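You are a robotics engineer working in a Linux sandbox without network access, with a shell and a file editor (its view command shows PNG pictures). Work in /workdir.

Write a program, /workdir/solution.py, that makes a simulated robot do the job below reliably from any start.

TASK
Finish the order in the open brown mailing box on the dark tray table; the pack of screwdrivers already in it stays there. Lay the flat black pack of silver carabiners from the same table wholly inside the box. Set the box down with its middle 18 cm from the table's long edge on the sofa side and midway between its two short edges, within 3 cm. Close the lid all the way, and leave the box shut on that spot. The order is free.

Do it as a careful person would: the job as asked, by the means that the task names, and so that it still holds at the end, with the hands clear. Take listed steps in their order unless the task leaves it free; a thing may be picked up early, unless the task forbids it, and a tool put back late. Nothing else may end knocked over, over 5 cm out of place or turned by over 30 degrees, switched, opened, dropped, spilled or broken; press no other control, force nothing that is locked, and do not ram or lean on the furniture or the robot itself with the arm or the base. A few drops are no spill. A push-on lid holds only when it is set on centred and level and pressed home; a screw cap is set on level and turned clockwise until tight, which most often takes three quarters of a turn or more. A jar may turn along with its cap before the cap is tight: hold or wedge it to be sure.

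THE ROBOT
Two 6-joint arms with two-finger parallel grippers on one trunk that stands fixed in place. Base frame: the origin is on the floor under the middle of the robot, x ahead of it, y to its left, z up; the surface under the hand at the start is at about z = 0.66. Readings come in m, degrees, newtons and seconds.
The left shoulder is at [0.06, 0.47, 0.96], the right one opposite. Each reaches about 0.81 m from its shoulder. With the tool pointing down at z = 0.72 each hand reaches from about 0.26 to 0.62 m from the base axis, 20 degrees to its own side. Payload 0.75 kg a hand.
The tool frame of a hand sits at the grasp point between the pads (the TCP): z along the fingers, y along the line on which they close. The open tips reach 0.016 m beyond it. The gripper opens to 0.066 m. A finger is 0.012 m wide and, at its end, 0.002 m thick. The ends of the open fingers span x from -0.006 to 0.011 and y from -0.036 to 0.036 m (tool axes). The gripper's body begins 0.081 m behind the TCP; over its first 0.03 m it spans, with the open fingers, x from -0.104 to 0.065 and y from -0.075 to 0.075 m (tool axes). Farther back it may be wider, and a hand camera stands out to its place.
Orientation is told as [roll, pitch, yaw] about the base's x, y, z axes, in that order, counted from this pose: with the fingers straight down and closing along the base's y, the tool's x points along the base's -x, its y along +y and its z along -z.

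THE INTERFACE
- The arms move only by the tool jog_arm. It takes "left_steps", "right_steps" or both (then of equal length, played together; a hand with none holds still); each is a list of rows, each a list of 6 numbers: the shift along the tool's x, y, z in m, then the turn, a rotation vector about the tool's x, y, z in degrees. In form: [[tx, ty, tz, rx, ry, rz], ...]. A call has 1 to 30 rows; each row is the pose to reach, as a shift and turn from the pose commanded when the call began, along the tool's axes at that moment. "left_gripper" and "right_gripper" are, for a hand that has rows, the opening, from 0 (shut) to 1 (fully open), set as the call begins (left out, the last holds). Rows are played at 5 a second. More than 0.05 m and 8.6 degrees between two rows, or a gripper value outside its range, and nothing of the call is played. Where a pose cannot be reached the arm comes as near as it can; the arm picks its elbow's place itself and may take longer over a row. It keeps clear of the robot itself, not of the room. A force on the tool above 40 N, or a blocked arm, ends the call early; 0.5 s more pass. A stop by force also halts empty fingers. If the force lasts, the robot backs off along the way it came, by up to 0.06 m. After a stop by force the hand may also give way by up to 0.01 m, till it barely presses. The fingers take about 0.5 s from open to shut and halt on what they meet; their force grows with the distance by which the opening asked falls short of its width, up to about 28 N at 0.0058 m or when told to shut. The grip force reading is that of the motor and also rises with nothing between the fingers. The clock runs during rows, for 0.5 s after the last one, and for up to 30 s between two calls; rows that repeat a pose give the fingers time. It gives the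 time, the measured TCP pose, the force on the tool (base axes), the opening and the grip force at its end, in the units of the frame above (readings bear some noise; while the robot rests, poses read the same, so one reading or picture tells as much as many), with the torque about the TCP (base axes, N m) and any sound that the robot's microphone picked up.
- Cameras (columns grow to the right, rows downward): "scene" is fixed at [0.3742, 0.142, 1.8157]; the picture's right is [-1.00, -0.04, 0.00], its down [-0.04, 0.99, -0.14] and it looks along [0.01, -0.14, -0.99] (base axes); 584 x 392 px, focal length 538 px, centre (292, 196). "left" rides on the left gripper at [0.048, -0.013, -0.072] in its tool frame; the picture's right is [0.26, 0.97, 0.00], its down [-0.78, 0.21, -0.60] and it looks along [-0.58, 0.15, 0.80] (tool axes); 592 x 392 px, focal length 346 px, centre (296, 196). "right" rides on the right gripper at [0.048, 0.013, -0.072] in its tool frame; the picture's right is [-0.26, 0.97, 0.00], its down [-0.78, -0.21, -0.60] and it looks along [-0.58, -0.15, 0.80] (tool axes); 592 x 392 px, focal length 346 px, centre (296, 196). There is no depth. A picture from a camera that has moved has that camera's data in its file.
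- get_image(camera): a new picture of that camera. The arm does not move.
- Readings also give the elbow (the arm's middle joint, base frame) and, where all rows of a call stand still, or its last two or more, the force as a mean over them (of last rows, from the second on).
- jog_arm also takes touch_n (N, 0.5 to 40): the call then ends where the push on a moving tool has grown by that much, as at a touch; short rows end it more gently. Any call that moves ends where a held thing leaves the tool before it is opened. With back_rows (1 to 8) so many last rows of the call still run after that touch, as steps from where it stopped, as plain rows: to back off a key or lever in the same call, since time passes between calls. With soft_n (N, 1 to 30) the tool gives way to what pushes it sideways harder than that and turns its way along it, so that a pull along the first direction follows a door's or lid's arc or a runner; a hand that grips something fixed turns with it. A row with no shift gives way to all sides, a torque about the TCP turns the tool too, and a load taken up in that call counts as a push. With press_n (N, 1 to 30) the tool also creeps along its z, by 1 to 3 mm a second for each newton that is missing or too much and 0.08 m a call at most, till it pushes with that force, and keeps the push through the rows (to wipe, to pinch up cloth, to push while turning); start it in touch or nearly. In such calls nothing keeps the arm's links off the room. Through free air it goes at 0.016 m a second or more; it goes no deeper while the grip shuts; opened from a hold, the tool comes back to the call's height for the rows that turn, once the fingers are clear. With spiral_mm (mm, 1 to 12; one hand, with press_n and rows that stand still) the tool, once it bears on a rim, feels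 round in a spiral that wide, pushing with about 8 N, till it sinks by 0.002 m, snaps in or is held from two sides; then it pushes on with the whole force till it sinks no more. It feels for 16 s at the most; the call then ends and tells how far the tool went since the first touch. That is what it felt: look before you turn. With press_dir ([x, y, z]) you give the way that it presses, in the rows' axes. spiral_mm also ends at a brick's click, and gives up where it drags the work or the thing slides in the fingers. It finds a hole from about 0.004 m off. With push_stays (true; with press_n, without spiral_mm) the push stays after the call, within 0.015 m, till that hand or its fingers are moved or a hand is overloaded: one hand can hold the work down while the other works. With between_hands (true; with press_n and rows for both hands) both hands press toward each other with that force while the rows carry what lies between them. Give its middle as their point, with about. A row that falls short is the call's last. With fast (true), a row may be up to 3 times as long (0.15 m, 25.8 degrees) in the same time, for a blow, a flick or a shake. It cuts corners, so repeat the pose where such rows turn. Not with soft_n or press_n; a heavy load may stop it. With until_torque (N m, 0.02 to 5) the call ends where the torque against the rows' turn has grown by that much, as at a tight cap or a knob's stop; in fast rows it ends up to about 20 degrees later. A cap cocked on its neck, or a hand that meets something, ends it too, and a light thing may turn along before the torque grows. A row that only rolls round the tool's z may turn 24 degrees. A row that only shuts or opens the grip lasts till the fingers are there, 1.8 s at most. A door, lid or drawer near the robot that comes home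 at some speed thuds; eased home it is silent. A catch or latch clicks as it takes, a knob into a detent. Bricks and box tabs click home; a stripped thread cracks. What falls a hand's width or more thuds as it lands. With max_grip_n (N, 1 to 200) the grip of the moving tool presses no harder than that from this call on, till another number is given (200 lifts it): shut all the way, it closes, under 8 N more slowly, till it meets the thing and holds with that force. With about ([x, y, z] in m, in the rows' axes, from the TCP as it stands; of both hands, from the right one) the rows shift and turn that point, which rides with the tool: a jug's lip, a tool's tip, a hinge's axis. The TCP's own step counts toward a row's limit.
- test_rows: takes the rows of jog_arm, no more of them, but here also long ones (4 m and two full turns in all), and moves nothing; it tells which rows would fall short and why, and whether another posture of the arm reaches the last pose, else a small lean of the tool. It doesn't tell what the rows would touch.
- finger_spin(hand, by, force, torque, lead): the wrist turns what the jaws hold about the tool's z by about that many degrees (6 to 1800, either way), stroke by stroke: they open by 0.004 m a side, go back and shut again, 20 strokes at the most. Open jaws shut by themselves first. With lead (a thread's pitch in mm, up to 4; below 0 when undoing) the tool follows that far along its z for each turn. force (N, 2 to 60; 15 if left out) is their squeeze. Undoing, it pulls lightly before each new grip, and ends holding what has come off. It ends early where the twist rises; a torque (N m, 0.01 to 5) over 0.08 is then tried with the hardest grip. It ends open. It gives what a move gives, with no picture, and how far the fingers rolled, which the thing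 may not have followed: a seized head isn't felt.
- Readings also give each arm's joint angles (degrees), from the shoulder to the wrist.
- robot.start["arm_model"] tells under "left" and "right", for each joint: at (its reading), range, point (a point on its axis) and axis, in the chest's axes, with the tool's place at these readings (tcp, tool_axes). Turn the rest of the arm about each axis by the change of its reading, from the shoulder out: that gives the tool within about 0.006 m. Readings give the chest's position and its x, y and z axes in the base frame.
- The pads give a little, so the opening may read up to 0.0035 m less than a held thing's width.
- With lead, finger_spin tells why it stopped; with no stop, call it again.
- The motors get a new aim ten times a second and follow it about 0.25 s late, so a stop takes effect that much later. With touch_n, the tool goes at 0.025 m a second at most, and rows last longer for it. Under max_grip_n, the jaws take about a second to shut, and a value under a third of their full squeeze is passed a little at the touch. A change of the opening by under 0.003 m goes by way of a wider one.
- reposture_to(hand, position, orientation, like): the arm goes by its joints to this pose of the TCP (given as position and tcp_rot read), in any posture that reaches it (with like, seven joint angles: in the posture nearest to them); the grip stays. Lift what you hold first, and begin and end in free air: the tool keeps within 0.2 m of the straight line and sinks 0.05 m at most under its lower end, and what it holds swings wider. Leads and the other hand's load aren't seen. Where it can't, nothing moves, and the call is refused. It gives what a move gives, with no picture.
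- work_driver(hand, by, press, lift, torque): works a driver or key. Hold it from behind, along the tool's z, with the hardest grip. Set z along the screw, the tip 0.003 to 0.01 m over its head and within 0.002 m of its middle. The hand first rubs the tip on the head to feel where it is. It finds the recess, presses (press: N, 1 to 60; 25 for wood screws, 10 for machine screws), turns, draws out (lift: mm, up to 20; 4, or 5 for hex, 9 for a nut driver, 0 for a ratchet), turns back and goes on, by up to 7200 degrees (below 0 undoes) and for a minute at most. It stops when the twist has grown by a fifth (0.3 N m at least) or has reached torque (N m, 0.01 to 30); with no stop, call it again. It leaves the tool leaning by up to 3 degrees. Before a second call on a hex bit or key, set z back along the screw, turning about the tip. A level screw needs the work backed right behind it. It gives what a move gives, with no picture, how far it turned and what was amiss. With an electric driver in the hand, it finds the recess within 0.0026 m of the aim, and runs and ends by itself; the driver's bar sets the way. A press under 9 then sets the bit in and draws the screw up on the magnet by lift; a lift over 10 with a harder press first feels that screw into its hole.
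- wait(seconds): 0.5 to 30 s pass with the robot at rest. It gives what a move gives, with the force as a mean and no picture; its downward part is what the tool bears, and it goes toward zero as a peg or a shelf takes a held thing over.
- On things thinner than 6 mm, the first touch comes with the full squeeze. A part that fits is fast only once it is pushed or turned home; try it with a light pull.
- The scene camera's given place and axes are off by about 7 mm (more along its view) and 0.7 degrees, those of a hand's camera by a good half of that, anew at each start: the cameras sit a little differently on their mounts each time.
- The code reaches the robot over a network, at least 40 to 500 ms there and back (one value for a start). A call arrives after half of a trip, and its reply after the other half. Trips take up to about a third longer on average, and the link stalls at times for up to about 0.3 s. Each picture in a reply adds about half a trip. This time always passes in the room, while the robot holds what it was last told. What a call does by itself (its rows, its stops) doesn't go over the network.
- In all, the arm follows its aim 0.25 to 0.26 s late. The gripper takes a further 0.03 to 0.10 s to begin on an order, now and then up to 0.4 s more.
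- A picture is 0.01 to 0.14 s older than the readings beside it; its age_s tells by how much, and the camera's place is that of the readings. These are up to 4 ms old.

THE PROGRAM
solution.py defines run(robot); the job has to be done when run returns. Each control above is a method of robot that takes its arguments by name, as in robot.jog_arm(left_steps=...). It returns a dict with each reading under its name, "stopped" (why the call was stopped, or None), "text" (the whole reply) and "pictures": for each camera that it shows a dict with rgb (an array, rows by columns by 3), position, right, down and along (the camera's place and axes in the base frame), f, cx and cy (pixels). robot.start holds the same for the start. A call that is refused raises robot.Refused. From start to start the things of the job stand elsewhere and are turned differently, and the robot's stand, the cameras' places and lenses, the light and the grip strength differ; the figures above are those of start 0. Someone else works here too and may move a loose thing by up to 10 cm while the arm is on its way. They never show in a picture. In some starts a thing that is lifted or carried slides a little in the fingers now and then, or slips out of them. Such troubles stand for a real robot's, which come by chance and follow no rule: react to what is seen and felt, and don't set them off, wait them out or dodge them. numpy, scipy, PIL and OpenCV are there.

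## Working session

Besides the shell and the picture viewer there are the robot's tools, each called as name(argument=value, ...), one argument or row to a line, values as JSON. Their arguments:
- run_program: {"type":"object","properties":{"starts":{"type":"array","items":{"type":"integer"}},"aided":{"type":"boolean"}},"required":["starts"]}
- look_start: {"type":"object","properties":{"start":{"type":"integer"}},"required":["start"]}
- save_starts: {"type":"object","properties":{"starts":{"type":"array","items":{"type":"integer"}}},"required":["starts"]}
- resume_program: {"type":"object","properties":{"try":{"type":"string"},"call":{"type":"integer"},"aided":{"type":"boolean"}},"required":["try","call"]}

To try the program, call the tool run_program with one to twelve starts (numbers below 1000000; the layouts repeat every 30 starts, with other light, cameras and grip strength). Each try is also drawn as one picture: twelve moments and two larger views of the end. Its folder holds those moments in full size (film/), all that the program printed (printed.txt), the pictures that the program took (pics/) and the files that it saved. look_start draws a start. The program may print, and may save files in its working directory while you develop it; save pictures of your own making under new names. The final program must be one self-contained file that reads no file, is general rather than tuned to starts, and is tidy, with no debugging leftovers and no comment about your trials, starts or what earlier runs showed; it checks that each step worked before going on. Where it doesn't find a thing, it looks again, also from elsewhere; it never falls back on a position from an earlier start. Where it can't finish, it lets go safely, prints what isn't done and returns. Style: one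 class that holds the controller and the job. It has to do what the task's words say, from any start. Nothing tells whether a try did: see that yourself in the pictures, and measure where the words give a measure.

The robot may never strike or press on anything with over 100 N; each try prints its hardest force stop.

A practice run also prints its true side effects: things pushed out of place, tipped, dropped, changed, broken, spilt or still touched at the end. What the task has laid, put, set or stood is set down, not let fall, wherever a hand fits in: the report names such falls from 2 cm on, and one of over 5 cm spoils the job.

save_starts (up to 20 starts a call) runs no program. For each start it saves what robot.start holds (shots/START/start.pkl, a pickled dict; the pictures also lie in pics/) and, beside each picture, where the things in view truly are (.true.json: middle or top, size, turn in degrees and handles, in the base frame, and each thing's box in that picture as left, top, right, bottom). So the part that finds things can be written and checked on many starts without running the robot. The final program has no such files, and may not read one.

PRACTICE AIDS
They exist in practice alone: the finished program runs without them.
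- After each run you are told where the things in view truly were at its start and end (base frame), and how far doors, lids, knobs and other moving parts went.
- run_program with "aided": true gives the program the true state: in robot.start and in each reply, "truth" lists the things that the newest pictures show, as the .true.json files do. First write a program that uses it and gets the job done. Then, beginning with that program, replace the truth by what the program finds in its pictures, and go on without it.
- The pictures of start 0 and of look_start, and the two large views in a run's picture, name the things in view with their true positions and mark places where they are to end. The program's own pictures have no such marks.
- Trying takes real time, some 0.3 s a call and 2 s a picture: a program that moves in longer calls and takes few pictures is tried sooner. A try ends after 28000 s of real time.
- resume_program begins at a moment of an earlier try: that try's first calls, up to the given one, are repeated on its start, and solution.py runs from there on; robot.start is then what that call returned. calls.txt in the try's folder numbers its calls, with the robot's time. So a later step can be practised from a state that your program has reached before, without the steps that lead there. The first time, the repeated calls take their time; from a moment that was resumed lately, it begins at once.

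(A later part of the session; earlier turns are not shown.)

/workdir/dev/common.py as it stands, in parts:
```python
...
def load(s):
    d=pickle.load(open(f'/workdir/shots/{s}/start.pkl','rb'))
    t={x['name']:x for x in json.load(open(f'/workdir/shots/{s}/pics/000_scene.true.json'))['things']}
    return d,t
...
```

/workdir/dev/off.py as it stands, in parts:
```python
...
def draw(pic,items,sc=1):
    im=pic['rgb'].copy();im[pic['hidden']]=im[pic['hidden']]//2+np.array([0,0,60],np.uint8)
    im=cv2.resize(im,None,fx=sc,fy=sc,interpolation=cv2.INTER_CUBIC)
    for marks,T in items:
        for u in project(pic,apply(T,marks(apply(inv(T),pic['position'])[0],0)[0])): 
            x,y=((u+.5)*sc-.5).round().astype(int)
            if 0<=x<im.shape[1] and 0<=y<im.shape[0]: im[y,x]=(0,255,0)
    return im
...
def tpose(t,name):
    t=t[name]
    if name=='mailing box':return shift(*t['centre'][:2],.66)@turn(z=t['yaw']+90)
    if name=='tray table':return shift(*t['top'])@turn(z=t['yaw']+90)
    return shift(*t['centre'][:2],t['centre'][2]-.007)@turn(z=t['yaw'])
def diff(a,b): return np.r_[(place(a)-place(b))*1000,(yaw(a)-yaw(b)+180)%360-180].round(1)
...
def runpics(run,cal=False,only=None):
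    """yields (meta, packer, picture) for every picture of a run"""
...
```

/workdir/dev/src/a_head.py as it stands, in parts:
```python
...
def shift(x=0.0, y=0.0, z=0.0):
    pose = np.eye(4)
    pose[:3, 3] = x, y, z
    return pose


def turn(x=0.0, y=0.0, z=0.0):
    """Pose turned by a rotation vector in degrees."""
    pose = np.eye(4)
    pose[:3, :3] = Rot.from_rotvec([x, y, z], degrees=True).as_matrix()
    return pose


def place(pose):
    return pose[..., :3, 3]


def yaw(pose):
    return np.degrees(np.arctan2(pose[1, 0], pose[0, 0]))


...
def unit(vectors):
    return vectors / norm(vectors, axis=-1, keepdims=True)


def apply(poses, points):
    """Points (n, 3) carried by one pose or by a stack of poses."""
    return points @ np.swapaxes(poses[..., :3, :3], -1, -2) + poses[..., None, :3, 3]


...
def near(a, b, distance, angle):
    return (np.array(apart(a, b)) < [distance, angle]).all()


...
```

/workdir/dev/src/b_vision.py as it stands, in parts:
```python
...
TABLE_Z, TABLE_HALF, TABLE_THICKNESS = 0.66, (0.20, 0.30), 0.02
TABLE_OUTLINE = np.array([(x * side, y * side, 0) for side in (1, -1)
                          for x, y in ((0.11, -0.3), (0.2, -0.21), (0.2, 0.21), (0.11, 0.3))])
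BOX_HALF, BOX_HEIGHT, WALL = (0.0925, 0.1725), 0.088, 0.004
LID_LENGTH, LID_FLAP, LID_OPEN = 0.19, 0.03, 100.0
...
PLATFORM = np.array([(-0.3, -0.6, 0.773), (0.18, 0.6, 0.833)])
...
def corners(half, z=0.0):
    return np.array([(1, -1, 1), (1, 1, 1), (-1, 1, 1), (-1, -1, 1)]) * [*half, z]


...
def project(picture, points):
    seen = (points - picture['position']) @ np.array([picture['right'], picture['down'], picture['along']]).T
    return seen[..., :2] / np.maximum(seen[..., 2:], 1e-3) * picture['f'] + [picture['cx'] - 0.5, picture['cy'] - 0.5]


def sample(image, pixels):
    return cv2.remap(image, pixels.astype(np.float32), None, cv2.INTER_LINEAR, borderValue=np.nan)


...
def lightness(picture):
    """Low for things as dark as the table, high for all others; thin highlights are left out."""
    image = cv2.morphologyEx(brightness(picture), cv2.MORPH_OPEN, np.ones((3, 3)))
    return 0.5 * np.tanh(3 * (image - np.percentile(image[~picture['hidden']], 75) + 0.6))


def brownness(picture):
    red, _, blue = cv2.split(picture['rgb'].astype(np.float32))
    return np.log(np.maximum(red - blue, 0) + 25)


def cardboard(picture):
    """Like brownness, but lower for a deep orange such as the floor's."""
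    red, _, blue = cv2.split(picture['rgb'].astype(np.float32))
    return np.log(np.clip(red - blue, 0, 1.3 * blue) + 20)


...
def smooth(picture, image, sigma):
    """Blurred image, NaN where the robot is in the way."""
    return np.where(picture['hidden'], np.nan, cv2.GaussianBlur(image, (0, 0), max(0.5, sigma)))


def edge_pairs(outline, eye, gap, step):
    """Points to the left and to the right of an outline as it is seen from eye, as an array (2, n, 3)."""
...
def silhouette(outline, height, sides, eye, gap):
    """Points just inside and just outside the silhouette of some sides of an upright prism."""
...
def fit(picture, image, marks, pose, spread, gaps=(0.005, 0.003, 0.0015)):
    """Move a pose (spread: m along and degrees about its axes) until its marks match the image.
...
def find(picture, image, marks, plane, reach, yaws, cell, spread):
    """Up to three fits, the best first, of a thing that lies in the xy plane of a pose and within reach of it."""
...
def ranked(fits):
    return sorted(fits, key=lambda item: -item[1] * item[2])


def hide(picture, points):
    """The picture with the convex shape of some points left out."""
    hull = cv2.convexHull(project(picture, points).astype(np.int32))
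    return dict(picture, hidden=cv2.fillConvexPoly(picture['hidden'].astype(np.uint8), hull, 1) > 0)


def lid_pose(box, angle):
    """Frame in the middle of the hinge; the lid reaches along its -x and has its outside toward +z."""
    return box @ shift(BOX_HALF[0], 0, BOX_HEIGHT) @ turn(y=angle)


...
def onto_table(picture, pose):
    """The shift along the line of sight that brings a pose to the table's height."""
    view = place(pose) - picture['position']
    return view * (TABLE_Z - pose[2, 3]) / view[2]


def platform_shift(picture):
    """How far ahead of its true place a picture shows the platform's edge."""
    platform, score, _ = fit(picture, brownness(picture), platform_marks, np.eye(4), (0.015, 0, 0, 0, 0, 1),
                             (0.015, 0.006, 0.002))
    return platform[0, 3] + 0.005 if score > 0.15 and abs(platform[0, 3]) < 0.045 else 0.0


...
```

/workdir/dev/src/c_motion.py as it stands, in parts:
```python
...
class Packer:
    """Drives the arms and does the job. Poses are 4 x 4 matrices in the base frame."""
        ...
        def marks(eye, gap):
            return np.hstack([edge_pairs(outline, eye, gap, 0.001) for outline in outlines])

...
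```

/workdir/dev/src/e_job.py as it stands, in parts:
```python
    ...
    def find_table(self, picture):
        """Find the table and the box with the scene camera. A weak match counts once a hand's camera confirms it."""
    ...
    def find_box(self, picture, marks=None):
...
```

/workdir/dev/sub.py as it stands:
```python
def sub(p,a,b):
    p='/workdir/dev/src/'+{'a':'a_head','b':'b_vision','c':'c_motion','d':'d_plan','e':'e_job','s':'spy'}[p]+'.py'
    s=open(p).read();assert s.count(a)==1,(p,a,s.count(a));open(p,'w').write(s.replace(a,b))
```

```bash
cd /workdir/dev; cat > z2.py <<'E'
from off import *
from multiprocessing import Pool
cv2.setNumThreads(1)
R=pickle.load(open('z1.pkl','rb'))
def job(r):
    s,t,bx,f2,p,B=r
    L=load(s%30)[1];T=tpose(L,'tray table')
    out=[]
    et,e1,e2=[onto_table(p,x[0]) for x in (t,bx,f2)]
    for e in (et,e2,(e1+e2)/2,(et+e1+e2)/3,np.median([et,e1,e2],0),0*et,(e1+e2)/4):
        e=e.copy()
        e[0]-=platform_shift(dict(p,position=p['position']+e,hidden=False))
        q=dict(p,position=p['position']+e)
        tb=shift(*e)@t[0];tb=shift(*onto_table(q,tb))@tb
        tb2=fit(q,lightness(q),table_marks,tb,(.005,.005,0,0,0,1),(.005,.003))[0] if 0 else tb
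        b=shift(*e)@bx[0];b=shift(*onto_table(q,b))@b
        b=fit(q,cardboard(q),box_marks,b,(.008,.008,0,0,0,2),(.008,.004,.002))[0]
        out.append(np.r_[(place(tb)-place(T))[:2],(place(b)-place(B))[:2],((place(b)-place(tb))-(place(B)-place(T)))[:2]]*1000)
    return s,np.array(out)
O=Pool(2).map(job,R,1)
A=np.array([o[1] for o in O]);S=np.array([o[0] for o in O])
for i,n in enumerate(['table','refit','boxmean','mean3','median','none','half']):
    a=A[:,i]
    print(n,'mean',a.mean(0).round(1),'std',a.std(0).round(1),'max',[round(norm(a[:,k:k+2],axis=1).max()) for k in (0,2,4)])
    for s,x in zip(S,a):
        if s%30==11:print('    ',s,x.round())
E
time python3 z2.py
```

```text
table mean [-2.3  1.9 -5.7  4.3 -3.4  2.4] std [ 5.  10.2 43.8 21.8 44.5 18.3] max [32, 341, 339]
     11 [ 2.  9.  2.  6.  0. -3.]
     41 [-5. -3. -3. -6.  2. -4.]
     131 [-8. -2. -5. -4.  3. -2.]
     1001 [ 4. 13.  6.  7.  2. -6.]
     1031 [-27.  -6. -13. -20.  14. -15.]
refit mean [-2.2  1.8 -5.5  4.2 -3.4  2.4] std [ 5.4 10.2 43.9 22.6 45.5 19.4] max [32, 344, 350]
     11 [ 5.  8.  9.  2.  4. -6.]
     41 [ -1.  -4.   7. -12.   7.  -7.]
     131 [-5. -3.  2. -8.  7. -5.]
     1001 [ 8. 14. 14.  5.  7. -9.]
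     1031 [-27.  -6. -17. -15.  10.  -9.]
boxmean mean [-3.   1.9 -6.4  4.3 -3.4  2.4] std [ 5.6 10.2 43.8 22.6 45.5 19.4] max [32, 344, 349]
     11 [ 4.  8.  8.  2.  4. -6.]
     41 [ -1.  -4.   6. -11.   7.  -7.]
     131 [-5. -3.  2. -8.  7. -5.]
     1001 [ 8. 13. 14.  5.  7. -9.]
     1031 [-27.  -6. -17. -15.  10.  -9.]
mean3 mean [-2.7  1.9 -6.1  4.3 -3.4  2.4] std [ 5.3 10.2 43.7 22.3 45.1 19. ] max [32, 342, 346]
     11 [ 4.  8.  7.  3.  4. -6.]
     41 [ -2.  -4.   4. -10.   6.  -7.]
     131 [-6. -3. -0. -7.  6. -4.]
     1001 [ 6. 13. 12.  5.  6. -8.]
     1031 [-27.  -6. -18. -14.   9.  -8.]
median mean [-2.4  1.9 -5.7  4.3 -3.4  2.4] std [ 5.4 10.2 43.9 22.6 45.4 19.3] max [32, 344, 349]
     11 [ 5.  9.  9.  3.  4. -6.]
     41 [ -1.  -4.   6. -11.   7.  -7.]
     131 [-5. -3.  1. -7.  7. -5.]
     1001 [ 8. 14. 14.  5.  7. -9.]
     1031 [-27.  -6. -17. -15.  10.  -9.]
none mean [-2.6  1.9 -6.   4.4 -3.4  2.4] std [ 5.8 10.2 43.8 22.3 45.1 19. ] max [32, 343, 345]
     11 [ 5.  9.  8.  3.  4. -6.]
     41 [-3. -3.  1. -8.  4. -5.]
     131 [-6. -2.  0. -7.  6. -5.]
     1001 [ 8. 13. 15.  4.  7. -9.]
     1031 [-27.  -6. -17. -15.  10.  -9.]
half mean [-2.8  1.9 -6.2  4.3 -3.4  2.4] std [ 5.6 10.2 43.8 22.5 45.3 19.2] max [32, 344, 348]
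     11 [ 5.  8.  8.  2.  4. -6.]
     41 [ -2.  -3.   4. -10.   6.  -7.]
     131 [-5. -2.  1. -7.  7. -5.]
     1001 [ 8. 13. 15.  5.  7. -9.]
     1031 [-27.  -6. -17. -15.  10.  -9.]
real	1m43.327s
user	2m24.539s
sys	0m57.442s
```

```bash
cd /workdir/dev; cat > z3.py <<'E'
from off import *
R=pickle.load(open('z1.pkl','rb'))
for s,t,bx,f2,p,B in sorted(R,key=lambda r:r[0]%30):
    L=load(s%30)[1];T=tpose(L,'tray table')
    e=onto_table(p,t[0]);
    pl=fit(dict(p,position=p['position']+e,hidden=False), brownness(p), platform_marks, np.eye(4), (0.015, 0, 0, 0, 0, 1),(0.015, 0.006, 0.002))
    print(s,s%30,'table',((place(t[0])+e-place(T))[:2]*1000).round(),'%.2f'%t[1],'box',((place(f2[0])+onto_table(p,f2[0])-place(B))[:2]*1000).round(),'%.2f'%bx[1],'plat %.0f %.2f'%(pl[0][0,3]*1000+5,pl[1]),'cam',p['position'].round(2))
E
python3 z3.py
```

```text
120 0 table [ 4. -3.] 0.53 box [ 3. -4.] 0.87 plat 3 0.59 cam [0.42 0.14 1.81]
1020 0 table [ 4. 20.] 0.57 box [ 5. 20.] 0.87 plat 4 0.55 cam [0.47 0.04 1.82]
121 1 table [ 4. -1.] 0.53 box [9. 0.] 0.87 plat 3 0.51 cam [0.41 0.13 1.81]
1021 1 table [-9. 21.] 0.57 box [-7. 21.] 0.81 plat -8 0.61 cam [0.37 0.38 2.12]
122 2 table [5. 7.] 0.55 box [5. 9.] 0.77 plat 7 0.50 cam [ 0.   -0.07  1.78]
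1022 2 table [ 2. 17.] 0.55 box [ 1. 15.] 0.84 plat -1 0.68 cam [0.34 0.15 2.19]
123 3 table [-2. -5.] 0.51 box [ 1. -3.] 0.80 plat -6 0.50 cam [0.42 0.07 1.81]
124 4 table [-0.  6.] 0.63 box [0. 7.] 0.91 plat -8 0.42 cam [ 0.43 -0.21  1.8 ]
125 5 table [-10.   0.] 0.69 box [-8.  1.] 0.80 plat -3 0.73 cam [ 0.13 -0.    1.78]
126 6 table [-14. -11.] 0.62 box [-14. -10.] 0.81 plat -10 0.48 cam [-0.02  0.08  1.78]
127 7 table [-14.   4.] 0.57 box [-9.  3.] 0.84 plat -11 0.76 cam [0.27 0.03 1.81]
11 11 table [-3.  9.] 0.66 box [0. 2.] 0.86 plat -5 0.54 cam [0.42 0.13 1.95]
41 11 table [ 2. -3.] 0.55 box [  8. -12.] 0.75 plat 7 0.42 cam [ 0.61 -0.    1.9 ]
131 11 table [ 1. -2.] 0.65 box [ 7. -8.] 0.84 plat 10 0.42 cam [0.46 0.26 1.78]
1001 11 table [-13.  13.] 0.77 box [-5.  5.] 0.83 plat -16 0.51 cam [ 0.47 -0.11  1.92]
1031 11 table [-27.  -6.] 0.58 box [-18. -15.] 0.86 plat -41 0.58 cam [ 0.6  -0.11  1.89]
1002 12 table [ 4. -0.] 0.68 box [ 9. -0.] 0.81 plat 4 0.66 cam [0.28 0.05 1.8 ]
132 12 table [-10.   9.] 0.65 box [-5. 10.] 0.70 plat -4 0.84 cam [0.04 0.12 1.74]
1003 13 table [-22.  -8.] 0.53 box [-22.  -7.] 0.75 plat -17 0.48 cam [-0.07 -0.15  2.09]
1004 14 table [-9. -4.] 0.56 box [-4. -2.] 0.90 plat -9 0.42 cam [ 0.3  -0.16  1.82]
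105 15 table [ 5. -2.] 0.53 box [ 6. -3.] 0.82 plat 8 0.58 cam [0.4  0.25 1.79]
1005 15 table [-4. -9.] 0.59 box [ 1. -9.] 0.88 plat -4 0.52 cam [ 0.31 -0.08  1.82]
106 16 table [-0.  6.] 0.55 box [4. 5.] 0.87 plat 2 0.57 cam [0.42 0.09 1.81]
1006 16 table [ 0. 17.] 0.56 box [ 2. 17.] 0.81 plat 4 0.62 cam [ 0.12 -0.22  1.74]
107 17 table [-1. -1.] 0.63 box [ 5. -3.] 0.79 plat 4 0.66 cam [0.18 0.02 1.8 ]
1007 17 table [11.  3.] 0.60 box [16.  5.] 0.85 plat 12 0.48 cam [ 0.26 -0.15  2.15]
108 18 table [13. 11.] 0.39 box [-307.  147.] 0.61 plat 10 0.56 cam [ 0.49 -0.05  1.81]
1008 18 table [-16.  13.] 0.58 box [-14.  14.] 0.87 plat -20 0.49 cam [0.47 0.05 1.82]
109 19 table [-11.   2.] 0.64 box [-6.  1.] 0.89 plat -11 0.64 cam [0.34 0.24 1.81]
1009 19 table [10.  6.] 0.59 box [12.  6.] 0.81 plat 5 0.47 cam [ 0.46 -0.02  1.82]
110 20 table [-4.  1.] 0.58 box [1. 2.] 0.83 plat 2 0.60 cam [ 0.16 -0.01  1.81]
1010 20 table [-3. -3.] 0.65 box [-4. -2.] 0.81 plat -0 0.43 cam [0.02 0.1  1.76]
111 21 table [-12.  -5.] 0.55 box [-9. -2.] 0.89 plat -9 0.66 cam [0.25 0.05 1.82]
1011 21 table [-10.  -5.] 0.55 box [-12.  -6.] 0.77 plat -6 0.40 cam [ 0.01 -0.18  1.76]
112 22 table [  0. -13.] 0.61 box [  6. -12.] 0.76 plat 4 0.57 cam [ 0.08 -0.12  1.77]
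1012 22 table [-13.   5.] 0.57 box [-12.   3.] 0.75 plat -13 0.82 cam [0.06 0.14 1.75]
113 23 table [ -6. -22.] 0.51 box [ -4. -19.] 0.90 plat -7 0.59 cam [0.33 0.08 1.83]
1013 23 table [-4.  5.] 0.56 box [-3.  6.] 0.84 plat 2 0.62 cam [ 0.17 -0.08  1.82]
114 24 table [ -5. -10.] 0.52 box [-4. -9.] 0.79 plat -2 0.53 cam [ 0.48 -0.03  1.8 ]
1014 24 table [-13.   1.] 0.50 box [-12.  -0.] 0.86 plat -13 0.57 cam [0.38 0.05 1.81]
115 25 table [-11.   0.] 0.55 box [-7.  0.] 0.79 plat -3 0.47 cam [ 0.03 -0.03  1.78]
1015 25 table [-4.  3.] 0.50 box [-3.  3.] 0.87 plat -4 0.55 cam [0.42 0.1  1.82]
116 26 table [3. 1.] 0.62 box [3. 1.] 0.80 plat 9 0.49 cam [ 0.04 -0.02  1.77]
1016 26 table [ 1. -6.] 0.60 box [ 6. -5.] 0.85 plat 6 0.57 cam [0.42 0.13 1.81]
117 27 table [ 4. -6.] 0.70 box [ 6. -6.] 0.83 plat 9 0.70 cam [ 0.03 -0.03  1.77]
1017 27 table [  3. -20.] 0.64 box [  4. -16.] 0.81 plat 6 0.69 cam [-0.05 -0.14  2.11]
118 28 table [-4. 20.] 0.58 box [ 3. 20.] 0.76 plat 1 0.56 cam [0.31 0.4  1.74]
1018 28 table [4. 7.] 0.61 box [10.  8.] 0.84 plat 7 0.54 cam [ 0.23 -0.25  2.12]
119 29 table [-0.  1.] 0.55 box [2. 3.] 0.86 plat 1 0.57 cam [ 0.48 -0.15  1.8 ]
1019 29 table [-7. 32.] 0.61 box [-1. 30.] 0.84 plat -7 0.39 cam [ 0.35 -0.12  1.81]
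```

```bash
cd /workdir/dev; cat > z3.py <<'E'
from off import *
R=pickle.load(open('z1.pkl','rb'))
E=[]
for s,t,bx,f2,p,B in sorted(R,key=lambda r:r[0]%30):
    L=load(s%30)[1];T=tpose(L,'tray table')
    if s==108:
        Image.fromarray(draw(p,[(table_marks,t[0]),(wall_marks,bx[0])],2)).save('/tmp/m.png');continue
    e=(onto_table(p,f2[0])+onto_table(p,bx[0]))/2
    pl=fit(dict(p,position=p['position']+e,hidden=False), brownness(p), platform_marks, np.eye(4), (0.015, 0, 0, 0, 0, 1),(0.015, 0.006, 0.002))
    eb=((place(f2[0])+onto_table(p,f2[0])-place(B))[:2]*1000);et=((place(t[0])+onto_table(p,t[0])-place(T))[:2]*1000)
    at=(apply(pl[0],np.array([[.18,t[0][1,3],.8]]))[0,0]-.18)*1000+5
    E.append([et[0],eb[0],pl[0][0,3]*1000+5,at,yaw(pl[0]),yaw(inv(T)@t[0]),yaw(inv(B)@f2[0])])
    if s%30==11:print(s,np.round(E[-1],1))
E=np.array(E)
print(np.corrcoef(E[:,4:].T),E[:,4:].std(0),(E[:,5]-E[:,4]).std(),(E[:,6]-E[:,4]).std())
for k in (2,3):print((E[:,0]-E[:,k]).mean(),(E[:,0]-E[:,k]).std(),(E[:,1]-E[:,k]).mean(),(E[:,1]-E[:,k]).std())
E
python3 z3.py; ls -d ../runs/*start108; python3 s.py 031 108;python3 s.py 033 108; grep table ../runs/*start108/printed.txt
```

```text
11 [ -3.3   0.3  -7.3 -11.1   0.7   0.4   0.3]
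41 [  2.4   7.7   1.4 -10.4   2.1   0.5   0.5]
131 [ 1.3  7.1  5.6 -4.8  1.8  0.9  0.4]
1001 [-12.6  -5.5 -19.9 -20.9   0.2   0.   -0.1]
1031 [-27.  -17.5 -45.2 -41.   -0.8  -0.2  -0.7]
[[1.    0.527 0.691]
 [0.527 1.    0.716]
 [0.691 0.716 1.   ]] [0.79  0.604 0.441] 0.6974034389355981 0.5806249531305404
-2.4903635759481206 5.012092750860155 0.4343425091478172 5.834341292295655
-1.8457009771636224 5.564168212793662 1.079005107932315 6.420360922046075
../runs/031_start108
108 drag10:r1 o16 lay28:r Yl-140 lay39:r o8 a Yr+106 Xl-104 Yl-14 Yr+19 lid p93 p91 | b0.56 p0.35 s0.46
* 7 table [0.470 0.060 0.677 y-1 t0] 0.386 0.613 
* 8 table [0.458 0.061 0.660 y-0 t0] 0.573 0.857 
```

View /tmp/m.png

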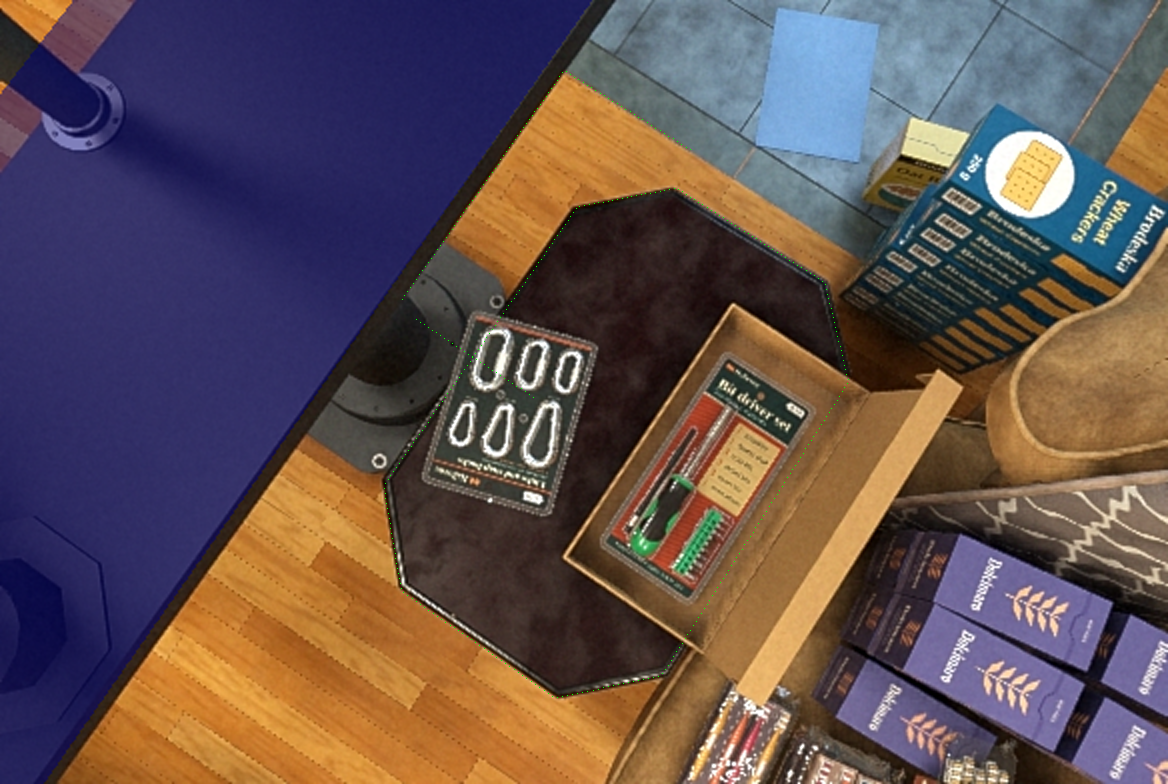

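```bash
cd /workdir/dev; cat > z4.py <<'E'
from off import *
from multiprocessing import Pool
cv2.setNumThreads(1)
R=pickle.load(open('z1.pkl','rb'))
def coarse(picture, image, marks, plane, reach, yaws, cell,B):
    eye = apply(inv(plane), picture['position'])[0]
    rim, cells = int(norm(marks(eye, 2 * cell), axis=2).max() * 1.15 / cell) + 3, int(reach / cell)
    x, y = np.meshgrid(*[np.arange(-cells - rim, cells + rim + 1) * cell] * 2)
    blurred = smooth(picture, image, 0.35 * cell * picture['f'] / norm(eye))
    view = sample(blurred, project(picture, apply(plane, np.dstack([x, y, 0 * x]))))
    seen = np.isfinite(view).astype(np.float32)
    fine, wide = (cv2.GaussianBlur(np.nan_to_num(view), (0, 0), s) / (cv2.GaussianBlur(seen, (0, 0), s) + 1e-4) for s in (0.9, 3.5))
    view = np.tanh(3 * (fine - wide)) * seen
    b=place(inv(plane)@B);d=np.hypot(x-b[0],y-b[1])[rim:-rim,rim:-rim]
    tr=fa=0
    for angle in yaws:
        pattern = np.zeros((2 * rim + 1,) * 2, np.float32)
        for points, sign in zip(apply(turn(z=angle), marks(apply(turn(z=-angle), eye)[0], 1.5 * cell)), (1, -1)):
            points = eye + (points - eye) * eye[2] / (eye[2] - points[:, 2:])
            column, row = np.clip(np.round(points[:, :2].T / cell).astype(int) + rim, 0, 2 * rim)
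            np.add.at(pattern, (row, column), sign)
        M=cv2.matchTemplate(view, cv2.GaussianBlur(pattern, (0, 0), 0.7), cv2.TM_CCORR)
        if abs(angle-yaw(B))<4:tr=max(tr,M[d<.045].max())
        fa=max(fa,M[d>.07].max())
    return tr/fa
def job(r):
    s,t,bx,f2,p,B=r;l=lightness(p)
    return [coarse(p,im,m,shift(.45,0,.66),.55,range(-66,67,3),.005,B) for im,m in (((brownness(p)+l)/2,wall_marks),((cardboard(p)+l)/2,wall_marks),(cardboard(p),wall_marks),((cardboard(p)+l)/2,box_marks),((brownness(p)+l)/2,box_marks))]
O=np.array(Pool(2).map(job,R,1))
for k in range(O.shape[1]):
    i=O[:,k].argsort();print(k,[(R[j][0],round(O[j,k],2)) for j in i[:7]],np.median(O[:,k]))
E
time OMP_NUM_THREADS=1 OPENBLAS_NUM_THREADS=1 python3 z4.py | sed 's/np.float64//g'
```

```text
0 [(108, np.float32(0.94)), (1009, np.float32(1.04)), (1001, np.float32(1.12)), (41, np.float32(1.13)), (1031, np.float32(1.15)), (118, np.float32(1.23)), (1007, np.float32(1.25))] 1.5382038
1 [(108, np.float32(1.01)), (1009, np.float32(1.11)), (1001, np.float32(1.13)), (41, np.float32(1.18)), (1031, np.float32(1.21)), (131, np.float32(1.31)), (1020, np.float32(1.34))] 1.6096711
2 [(108, np.float32(1.03)), (1001, np.float32(1.13)), (1009, np.float32(1.13)), (1031, np.float32(1.22)), (119, np.float32(1.3)), (41, np.float32(1.31)), (118, np.float32(1.33))] 1.5194335
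3 [(1001, np.float32(1.09)), (1031, np.float32(1.14)), (1009, np.float32(1.21)), (108, np.float32(1.27)), (105, np.float32(1.28)), (41, np.float32(1.31)), (131, np.float32(1.32))] 1.6704396
4 [(1031, np.float32(1.07)), (1001, np.float32(1.07)), (108, np.float32(1.22)), (41, np.float32(1.22)), (1009, np.float32(1.25)), (105, np.float32(1.32)), (118, np.float32(1.36))] 1.6295404
real	0m12.691s
user	0m23.737s
sys	0m0.676s
```

```bash
cd /workdir/dev; cat > z5.py <<'E'
from off import *
from multiprocessing import Pool
cv2.setNumThreads(1)
R=pickle.load(open('z1.pkl','rb'))
def job(r):
    s,t,bx,f2,p,B=r;l=lightness(p);o=[]
    for im in (brownness(p),cardboard(p)):
        boxes=[]
        for x,y in product((.25,.6),(-.35,0,.35)):
            boxes+=find(p,(im+l)/2,wall_marks,shift(x,y,.66),.19,range(-66,67,3),.005,(.008,.008,.004,0,0,2))
        boxes=ranked(boxes)
        ok=[near(b[0],B,.05,5) for b in boxes]
        tr=boxes[ok.index(True)] if any(ok) else (0,0,0);fa=boxes[ok.index(False)]
        o.append((tr[1]*tr[2]/(fa[1]*fa[2]),tr[1],fa[1]))
    return o
O=np.array(Pool(2).map(job,R,1))
for k in range(O.shape[1]):
    i=O[:,k,0].argsort();print(k,np.median(O[:,k],0),O[:,k,1].min(),O[:,k,2].max())
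    for j in i[:7]:print(R[j][0],O[j,k])
E
time OMP_NUM_THREADS=1 OPENBLAS_NUM_THREADS=1 python3 z5.py
```

```text
0 [1.773 0.835 0.475] 0.7049367529714209 0.8678210532828553
1002 [1.124 0.806 0.717]
1007 [1.315 0.848 0.645]
1018 [1.35  0.84  0.622]
1009 [1.355 0.805 0.595]
108 [1.399 0.855 0.611]
118 [1.405 0.761 0.868]
123 [1.421 0.802 0.569]
1 [1.763 0.898 0.524] 0.7642417320838342 0.87295030567744
1002 [1.22  0.877 0.719]
1009 [1.372 0.882 0.643]
105 [1.433 0.886 0.618]
1018 [1.472 0.907 0.616]
108 [1.489 0.933 0.626]
1007 [1.502 0.94  0.626]
118 [1.507 0.821 0.873]
real	2m1.105s
user	3m52.295s
sys	0m4.341s
```

```bash
cd /workdir/dev; cat > z6.py <<'E'
from off import *
R=pickle.load(open('z1.pkl','rb'))
for s,t,bx,f2,p,B in R:
    if s==1031:
        e=onto_table(p,bx[0]);q=dict(p,position=p['position']+e,hidden=np.zeros_like(p['hidden']))
        pl=fit(q, brownness(p), platform_marks, np.eye(4), (0.015, 0, 0, 0, 0, 1),(0.015, 0.006, 0.002))
        Image.fromarray(draw(q,[(platform_marks,pl[0]),(table_marks,shift(*e)@t[0]),(wall_marks,shift(*e)@bx[0])],2)).save('/tmp/m.png')
E
python3 z6.py
```

```text
(no output)
```

View /tmp/m.png

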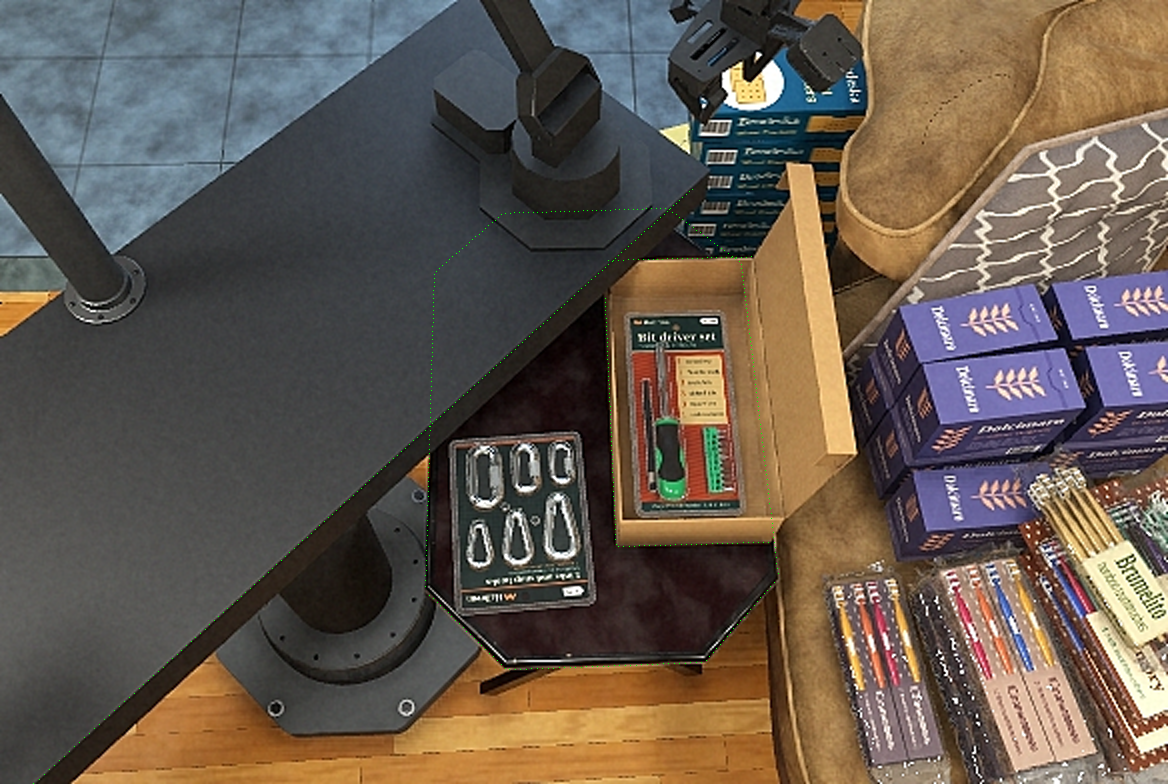

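```bash
cd /workdir/dev; cat > z3.py <<'E'
from off import *
R=pickle.load(open('z1.pkl','rb'))
def pm2(eye,gap):
    (_, y1, z1), (x, y2, z2) = PLATFORM
    return np.hstack([edge_pairs(np.array([(x,y2,z),(x,y1,z)]),eye,gap,.006) for z in ((z1,z2) if eye[0]>x else (z2,))])
E=[];S=[]
for s,t,bx,f2,p,B in sorted(R,key=lambda r:r[4]['position'][0]):
    L=load(s%30)[1];T=tpose(L,'tray table')
    if s==108:continue
    e=(onto_table(p,bx[0]))
    q=dict(p,position=p['position']+e,hidden=False)
    eb=((place(f2[0])+onto_table(p,f2[0])-place(B))[:2]*1000);et=((place(t[0])+onto_table(p,t[0])-place(T))[:2]*1000)
    o=[];sc=[]
    for im,m in ((brownness(p),platform_marks),(np.maximum(brownness(p),np.log(50)),platform_marks),(brownness(p),pm2),(np.maximum(brownness(p),np.log(70)),platform_marks)):
        pl=fit(q, im.astype(np.float32), m, np.eye(4), (0.015, 0, 0, 0, 0, 1),(0.015, 0.006, 0.002))
        o.append(pl[0][0,3]*1000-(eb[0]+et[0])/2);sc.append(pl[1])
    E.append(o);print(s,'%.2f'%p['position'][0],np.round(o),np.round(sc,2))
E=np.array(E);print(E.mean(0),E.std(0))
E
OMP_NUM_THREADS=1 python3 z3.py
```

```text
1003 -0.07 [3. 3. 3. 4.] [0.48 0.39 0.48 0.35]
1017 -0.05 [-2.  0. -2.  1.] [0.69 0.66 0.69 0.59]
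126 -0.02 [1. 1. 1. 2.] [0.48 0.42 0.48 0.37]
122 0.00 [ 0. -0.  0.  1.] [0.49 0.38 0.49 0.34]
1011 0.01 [3. 1. 3. 1.] [0.4  0.28 0.4  0.25]
1010 0.02 [-1. -2. -1. -1.] [0.43 0.44 0.43 0.4 ]
115 0.03 [5. 4. 5. 5.] [0.46 0.39 0.46 0.35]
117 0.03 [-1.  0. -1.  1.] [0.7  0.66 0.7  0.59]
132 0.04 [4. 5. 4. 6.] [0.83 0.78 0.83 0.67]
116 0.04 [2. 0. 2. 1.] [0.48 0.38 0.48 0.34]
1012 0.06 [-1.  0. -1.  3.] [0.81 0.48 0.81 0.36]
112 0.08 [0. 1. 0. 2.] [0.57 0.5  0.57 0.36]
1006 0.12 [-2. -2. -2. -2.] [0.62 0.57 0.62 0.46]
125 0.13 [2. 3. 2. 4.] [0.73 0.7  0.73 0.62]
110 0.16 [1. 1. 1. 1.] [0.6  0.61 0.6  0.57]
1013 0.17 [2. 1. 2. 2.] [0.62 0.6  0.62 0.53]
107 0.18 [0. 3. 0. 4.] [0.65 0.64 0.65 0.56]
1018 0.23 [-2.  2. -1.  3.] [0.54 0.48 0.52 0.41]
111 0.25 [-3.  0.  2.  1.] [0.66 0.7  0.64 0.65]
1007 0.26 [-3.  1. -1.  2.] [0.48 0.52 0.46 0.49]
127 0.27 [-2.  3.  2.  3.] [0.76 0.72 0.7  0.67]
1002 0.28 [-2.  3.  2.  5.] [0.66 0.58 0.56 0.53]
1004 0.30 [-4.  2.  4.  3.] [0.42 0.38 0.33 0.35]
1005 0.31 [-4.  2.  4.  3.] [0.51 0.45 0.4  0.43]
118 0.31 [-2.  2.  4.  2.] [0.56 0.59 0.5  0.54]
113 0.33 [-5.  0.  4.  1.] [0.59 0.63 0.45 0.58]
109 0.34 [-4.  3.  3.  3.] [0.65 0.61 0.51 0.59]
1022 0.34 [-7. -2. -1. -1.] [0.68 0.63 0.59 0.58]
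1019 0.35 [-3.  4.  6.  4.] [0.39 0.37 0.3  0.34]
1021 0.37 [-4. -0.  3.  1.] [0.61 0.64 0.53 0.6 ]
1014 0.38 [-8. -1. -1.  0.] [0.57 0.64 0.49 0.6 ]
105 0.40 [-3. -1.  4. -0.] [0.58 0.64 0.35 0.61]
121 0.41 [-6.  1.  2.  3.] [0.5  0.59 0.45 0.55]
106 0.42 [-0.  2.  3.  3.] [0.57 0.65 0.48 0.61]
1016 0.42 [-1.  1.  1.  2.] [0.57 0.64 0.39 0.6 ]
120 0.42 [-4. -2. -1. -1.] [0.59 0.64 0.36 0.6 ]
11 0.42 [-11.   2.   1.   3.] [0.54 0.37 0.38 0.36]
1015 0.42 [-4. -1. -1. -1.] [0.55 0.6  0.31 0.55]
123 0.42 [-7.  1.  2.  2.] [0.49 0.56 0.46 0.52]
124 0.43 [-11.  -1.  -0.  -0.] [0.43 0.54 0.42 0.51]
131 0.46 [-3.  3. -3.  3.] [0.42 0.32 0.24 0.3 ]
1009 0.46 [-9.  3.  2.  4.] [0.47 0.56 0.48 0.51]
1020 0.47 [-3. -1. -0. -0.] [0.55 0.6  0.33 0.57]
1008 0.47 [-8.  1.  2.  2.] [0.48 0.64 0.46 0.61]
1001 0.47 [-16.  -9. -16.   2.] [0.5  0.1  0.25 0.08]
119 0.48 [-0. -1.  1.  1.] [0.57 0.6  0.4  0.56]
114 0.48 [1. 0. 1. 1.] [0.52 0.56 0.42 0.51]
1031 0.60 [-28.  -2.  -2.  -1.] [0.58 0.26 0.33 0.22]
41 0.61 [-8.  3. -8.  4.] [0.42 0.32 0.24 0.29]
[-3.202  0.759  0.697  1.867] [5.413 2.195 3.389 1.761]
```

```bash
cd /workdir/dev; cp -r src src_old4; python3 - <<'E'
from sub import sub
sub('b','''    light, pairs = lightness(picture), []
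    for box in find(picture, (brownness(picture) + light) / 2, wall_marks, shift(0.45, 0, TABLE_Z), 0.55,
                    range(-66, 67, 3), 0.005, (0.008, 0.008, 0.004, 0, 0, 2)):
''','''    light, boxes, pairs = lightness(picture), [], []
    for x, y in product((0.25, 0.6), (-0.36, 0, 0.36)):
        boxes += find(picture, (cardboard(picture) + light) / 2, wall_marks, shift(x, y, TABLE_Z), 0.2,
                      range(-66, 67, 3), 0.005, (0.008, 0.008, 0.004, 0, 0, 2))
    for box in ranked(boxes)[:3]:
''')
sub('b','''key=lambda pair: pair[0][1] + pair[1][1])''','''key=lambda pair: pair[0][1] + pair[1][1] * pair[1][2])''')
sub('b','''    platform, score, _ = fit(picture, brownness(picture), platform_marks, np.eye(4), (0.015, 0, 0, 0, 0, 1),
                             (0.015, 0.006, 0.002))
    return platform[0, 3] + 0.005 if score > 0.15 and abs(platform[0, 3]) < 0.045 else 0.0
''','''    floor = np.maximum(brownness(picture), 4.25)
    platform, score, _ = fit(picture, floor, platform_marks, np.eye(4), (0.015, 0, 0, 0, 0, 1), (0.015, 0.006, 0.002))
    return platform[0, 3] - 0.002 if score > 0.06 and abs(platform[0, 3]) < 0.045 else 0.0
''')
sub('e','''        error = onto_table(picture, table[0])
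        error[0] -= platform_shift(dict(picture, position=picture['position'] + error, hidden=False))
        self.mount['scene'] = self.mount['scene'] + error
        self.table = shift(*error) @ table[0]
        self.box = shift(*error[:2], TABLE_Z - box[0][2, 3]) @ box[0]
''','''        error = onto_table(picture, box[0])
        ahead = platform_shift(dict(picture, position=picture['position'] + error, hidden=False))
        self.mount['scene'] = self.mount['scene'] + error - [ahead, 0, 0]
        self.table, self.box = (shift(-ahead) @ shift(*onto_table(picture, pose)) @ pose for pose, *_ in (table, box))
''')
E
cat > z7.py <<'E'
from off import *
from multiprocessing import Pool
cv2.setNumThreads(1)
Packer.note=lambda s,*a:s.notes.append(a)
def job(d):
    for m,b,p in runpics(d,only=[7]):
        b.notes=[];b.mount=dict(b.mount);ok=b.find_table(p);q=dict(p,position=p['position']+b.mount['scene'])
        b0=b.box;ok2=b.find_box(q)
        L=m['layout'];T=tpose(L,'tray table');B=tpose(L,'mailing box')
        return np.r_[m['start'],ok and ok2,diff(b.table,T)[[0,1,3]],diff(b.box,B)[[0,1,3]],diff(inv(b.table)@b.box,inv(T)@B)[:2],diff(inv(b.table)@b0,inv(T)@B)[:2],b.mount['scene'][2]*1000,b.notes[0][2]*100,b.notes[0][3]*100,b.notes[1][2]*100]
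R=np.array(Pool(2).map(job,sorted(glob.glob('/workdir/runs/03[1356]_*')+glob.glob('/workdir/runs/025_start[14]1')),1))
np.set_printoptions(precision=1)
print(R.mean(0),R.std(0),R.min(0),R.max(0),sep='\n');print(R[R[:,0]%30==11])
E
time OMP_NUM_THREADS=1 OPENBLAS_NUM_THREADS=1 python3 z7.py
```

```text
[525.3   1.   -0.5   1.9   0.3   2.7   1.6  -0.    2.5  -1.1   3.6  -0.8  -2.   58.6  89.2  70.9]
[449.9   0.    2.6  10.2   0.6   1.5   9.9   0.4   2.5   3.3   2.9   3.    8.2   5.6   4.1   9.8]
[ 11.    1.   -5.4 -21.7  -0.8  -0.6 -18.6  -1.   -2.4 -12.8  -2.5 -10.4 -23.5  49.7  76.4  53.8]
[1031.     1.     4.3   32.     1.5    8.2   30.2    1.1    6.7    2.3    8.4    3.    22.5   77.2   95.7   87.9]
[[  11.     1.    -2.     8.5    0.4    1.9    2.4    0.4   -1.6   -7.9   -0.1   -6.2    2.8   65.6   93.8   83.7]
 [  41.     1.    -4.4   -2.6    0.6    0.9  -11.2    0.5   -2.4  -10.9   -2.5   -9.6   22.5   55.3   81.9   67.2]
 [ 131.     1.    -1.6   -2.     0.5    2.8   -7.6    0.4   -0.8   -8.    -1.3   -7.5    9.2   65.4   90.3   84.9]
 [1001.     1.    -3.3   13.     0.     3.6    4.6   -0.1   -1.1  -10.9    0.5   -9.5   -2.9   77.2   90.    67.4]
 [1031.     1.    -1.4   -5.5   -0.2    8.2  -14.6   -0.7    0.4  -12.8    0.4  -10.4    1.7   58.4   89.    63.1]]
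real	3m25.961s
user	5m29.674s
sys	1m15.315s
```

```bash
cd /workdir/dev; python3 - <<'E'
from sub import sub
sub('b','''0.005, (0.008, 0.008, 0.008, 0, 0, 2))[0]''','''0.005, (0.008, 0.008, 0, 0, 0, 2))[0]''')
E
time OMP_NUM_THREADS=1 OPENBLAS_NUM_THREADS=1 python3 z7.py
```

```text
[525.3   0.9   3.5   3.2  -0.7   2.7   1.6  -0.   -1.5  -0.5  -0.3  -0.3  -1.9  53.4  89.2  71. ]
[449.9   0.3  12.7  13.9   6.3   1.4   9.9   0.5  18.3   1.4  18.7   1.4   8.2   7.4   4.1   9.7]
[  11.     0.    -1.9  -21.4  -44.3   -0.6  -18.6   -1.  -128.9   -4.2 -129.9   -3.5  -23.5   24.9   76.4   53.8]
[1031.     1.    91.8   67.6    1.5    8.2   30.2    1.1    6.9    2.1    7.     3.3   22.5   69.8   95.7   87.9]
[[  11.     1.     4.5    3.1    0.2    1.9    2.4    0.4   -2.3    0.8   -0.8    2.5    2.8   58.6   93.8   83.7]
 [  41.     0.    91.8   67.6  -44.3    0.9  -11.2    0.5 -128.9   -2.4 -129.9   -1.6   22.5   24.9   81.9   67.2]
 [ 131.     1.     5.2   -8.4    0.4    2.8   -7.6    0.4   -1.1    1.5   -1.6    2.     9.2   53.5   90.3   84.9]
 [1001.     1.    -1.2    1.7   -0.2    3.6    4.6   -0.1    5.4   -1.     7.     0.5   -2.9   59.    90.    67.4]
 [1031.     0.    -0.1  -16.1   -0.3    8.2  -14.6   -0.7    6.9   -4.2    7.    -1.8    1.7   44.3   89.    63.1]]
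real	3m23.097s
user	5m25.748s
sys	1m14.846s
```

```bash
cd /workdir/dev; python3 - <<'E'
from sub import sub
sub('b','''0.005, (0.008, 0.008, 0, 0, 0, 2))[0]''','''0.005, (0.008, 0.008, 0.008, 0, 0, 2))[0]''')
E
cat > z8.py <<'E'
from off import *
from multiprocessing import Pool
cv2.setNumThreads(1)
R=pickle.load(open('z1.pkl','rb'))
def job(r):
    s,t,bx,f2,p,B=r
    if s==108:return [np.nan]*9
    l=lightness(p)
    body = [apply(bx[0], corners(np.add(BOX_HALF, 0.008), z)) for z in (0, BOX_HEIGHT)]
    lid_edge = apply(lid_pose(bx[0], LID_OPEN) @ shift(-LID_LENGTH), corners((0.01, BOX_HALF[1] + 0.008), 0.01))
    q=hide(p, np.vstack([*body, lid_edge]))
    T=tpose(load(s%30)[1],'tray table')
    z=(bx[0][2,3]+f2[0][2,3])/2
    b=f2[0].copy();v=place(b)-p['position'];b=shift(*v*(z-b[2,3])/v[2])@b
    T=b@inv(B)@T
    eye=apply(inv(T),p['position'])[0];bl=smooth(q,l,.7);o=[]
    for side in range(8):
        m=silhouette(TABLE_OUTLINE-[0,0,TABLE_THICKNESS],TABLE_THICKNESS,[side],eye,.003)[::-1]
        e=np.roll(TABLE_OUTLINE,-side,0)[:2];n=unit(np.cross(e[1]-e[0],[0,0,1]));ds=np.arange(-15,16)
        c=[]
        for d in ds:
            v=sample(bl,project(p,apply(T,(m+n*d/1000).reshape(-1,3)).reshape(2,-1,3)));c.append(v[0]-v[1])
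        c=np.array(c);k=np.isfinite(c).all(0)
        c=c[:,k].mean(1) if k.sum()>8 else np.zeros(len(ds))
        o.append(ds[c.argmax()] if c.max()>.25 else np.nan)
    return [s]+o
O=np.array(Pool(2).map(job,R,1));np.set_printoptions(precision=1)
print(np.nanmedian(O,0),np.nanstd(O,0),np.isfinite(O).sum(0));print(O[O[:,0]%30==11]);print(TABLE_OUTLINE*1000)
E
OMP_NUM_THREADS=1 python3 z8.py
```

```text
[131.    2.5   nan   3.   -2.   -1.    4.    1.   -2. ] [450.5   1.4   nan   1.1   1.4   1.1   1.2   1.4   1.5] [49 46  0 11 33 44 26 48 49]
[[  11.    4.   nan   nan   nan   nan   nan    1.   -1.]
 [  41.    4.   nan   nan   nan   nan   nan    3.   -2.]
 [ 131.    3.   nan   nan   nan   nan   nan    3.    0.]
 [1001.    4.   nan   nan   nan   nan    6.    1.   -1.]
 [1031.    3.   nan   nan   nan   nan    7.    1.   -3.]]
[[ 110. -300.    0.]
 [ 200. -210.    0.]
 [ 200.  210.    0.]
 [ 110.  300.    0.]
 [-110.  300.    0.]
 [-200.  210.    0.]
 [-200. -210.    0.]
 [-110. -300.    0.]]/workdir/dev/z8.py:28: RuntimeWarning: All-NaN slice encountered
  print(np.nanmedian(O,0),np.nanstd(O,0),np.isfinite(O).sum(0));print(O[O[:,0]%30==11]);print(TABLE_OUTLINE*1000)
numpy/lib/_nanfunctions_impl.py:2015: RuntimeWarning: Degrees of freedom <= 0 for slice.
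  var = nanvar(a, axis=axis, dtype=dtype, out=out, ddof=ddof,
```

```bash
cd /workdir/dev; python3 - <<'E'
from sub import sub
sub('a','''((0.11, -0.3), (0.2, -0.21), (0.2, 0.21), (0.11, 0.3))''','''((0.115, -0.298), (0.203, -0.21), (0.203, 0.21), (0.115, 0.298))''')
E
time OMP_NUM_THREADS=1 OPENBLAS_NUM_THREADS=1 python3 z7.py
```

```text
[525.3   1.   -0.5   1.9   0.3   2.7   1.6  -0.    2.5  -1.1   3.6  -0.8  -2.   58.6  89.2  70.9]
[449.9   0.    2.6  10.2   0.6   1.5   9.9   0.4   2.5   3.3   2.9   3.    8.2   5.6   4.1   9.8]
[ 11.    1.   -5.4 -21.7  -0.8  -0.6 -18.6  -1.   -2.4 -12.8  -2.5 -10.4 -23.5  49.7  76.4  53.8]
[1031.     1.     4.3   32.     1.5    8.2   30.2    1.1    6.7    2.3    8.4    3.    22.5   77.2   95.7   87.9]
[[  11.     1.    -2.     8.5    0.4    1.9    2.4    0.4   -1.6   -7.9   -0.1   -6.2    2.8   65.6   93.8   83.7]
 [  41.     1.    -4.4   -2.6    0.6    0.9  -11.2    0.5   -2.4  -10.9   -2.5   -9.6   22.5   55.3   81.9   67.2]
 [ 131.     1.    -1.6   -2.     0.5    2.8   -7.6    0.4   -0.8   -8.    -1.3   -7.5    9.2   65.4   90.3   84.9]
 [1001.     1.    -3.3   13.     0.     3.6    4.6   -0.1   -1.1  -10.9    0.5   -9.5   -2.9   77.2   90.    67.4]
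 [1031.     1.    -1.4   -5.5   -0.2    8.2  -14.6   -0.7    0.4  -12.8    0.4  -10.4    1.7   58.4   89.    63.1]]Traceback (most recent call last):
  File "<stdin>", line 2, in <module>
  File "/workdir/dev/sub.py", line 3, in sub
    s=open(p).read();assert s.count(a)==1,(p,a,s.count(a));open(p,'w').write(s.replace(a,b))
                            ^^^^^^^^^^^^^
AssertionError: ('/workdir/dev/src/a_head.py', '((0.11, -0.3), (0.2, -0.21), (0.2, 0.21), (0.11, 0.3))', 0)

real	3m2.725s
user	4m52.015s
sys	1m6.108s
```

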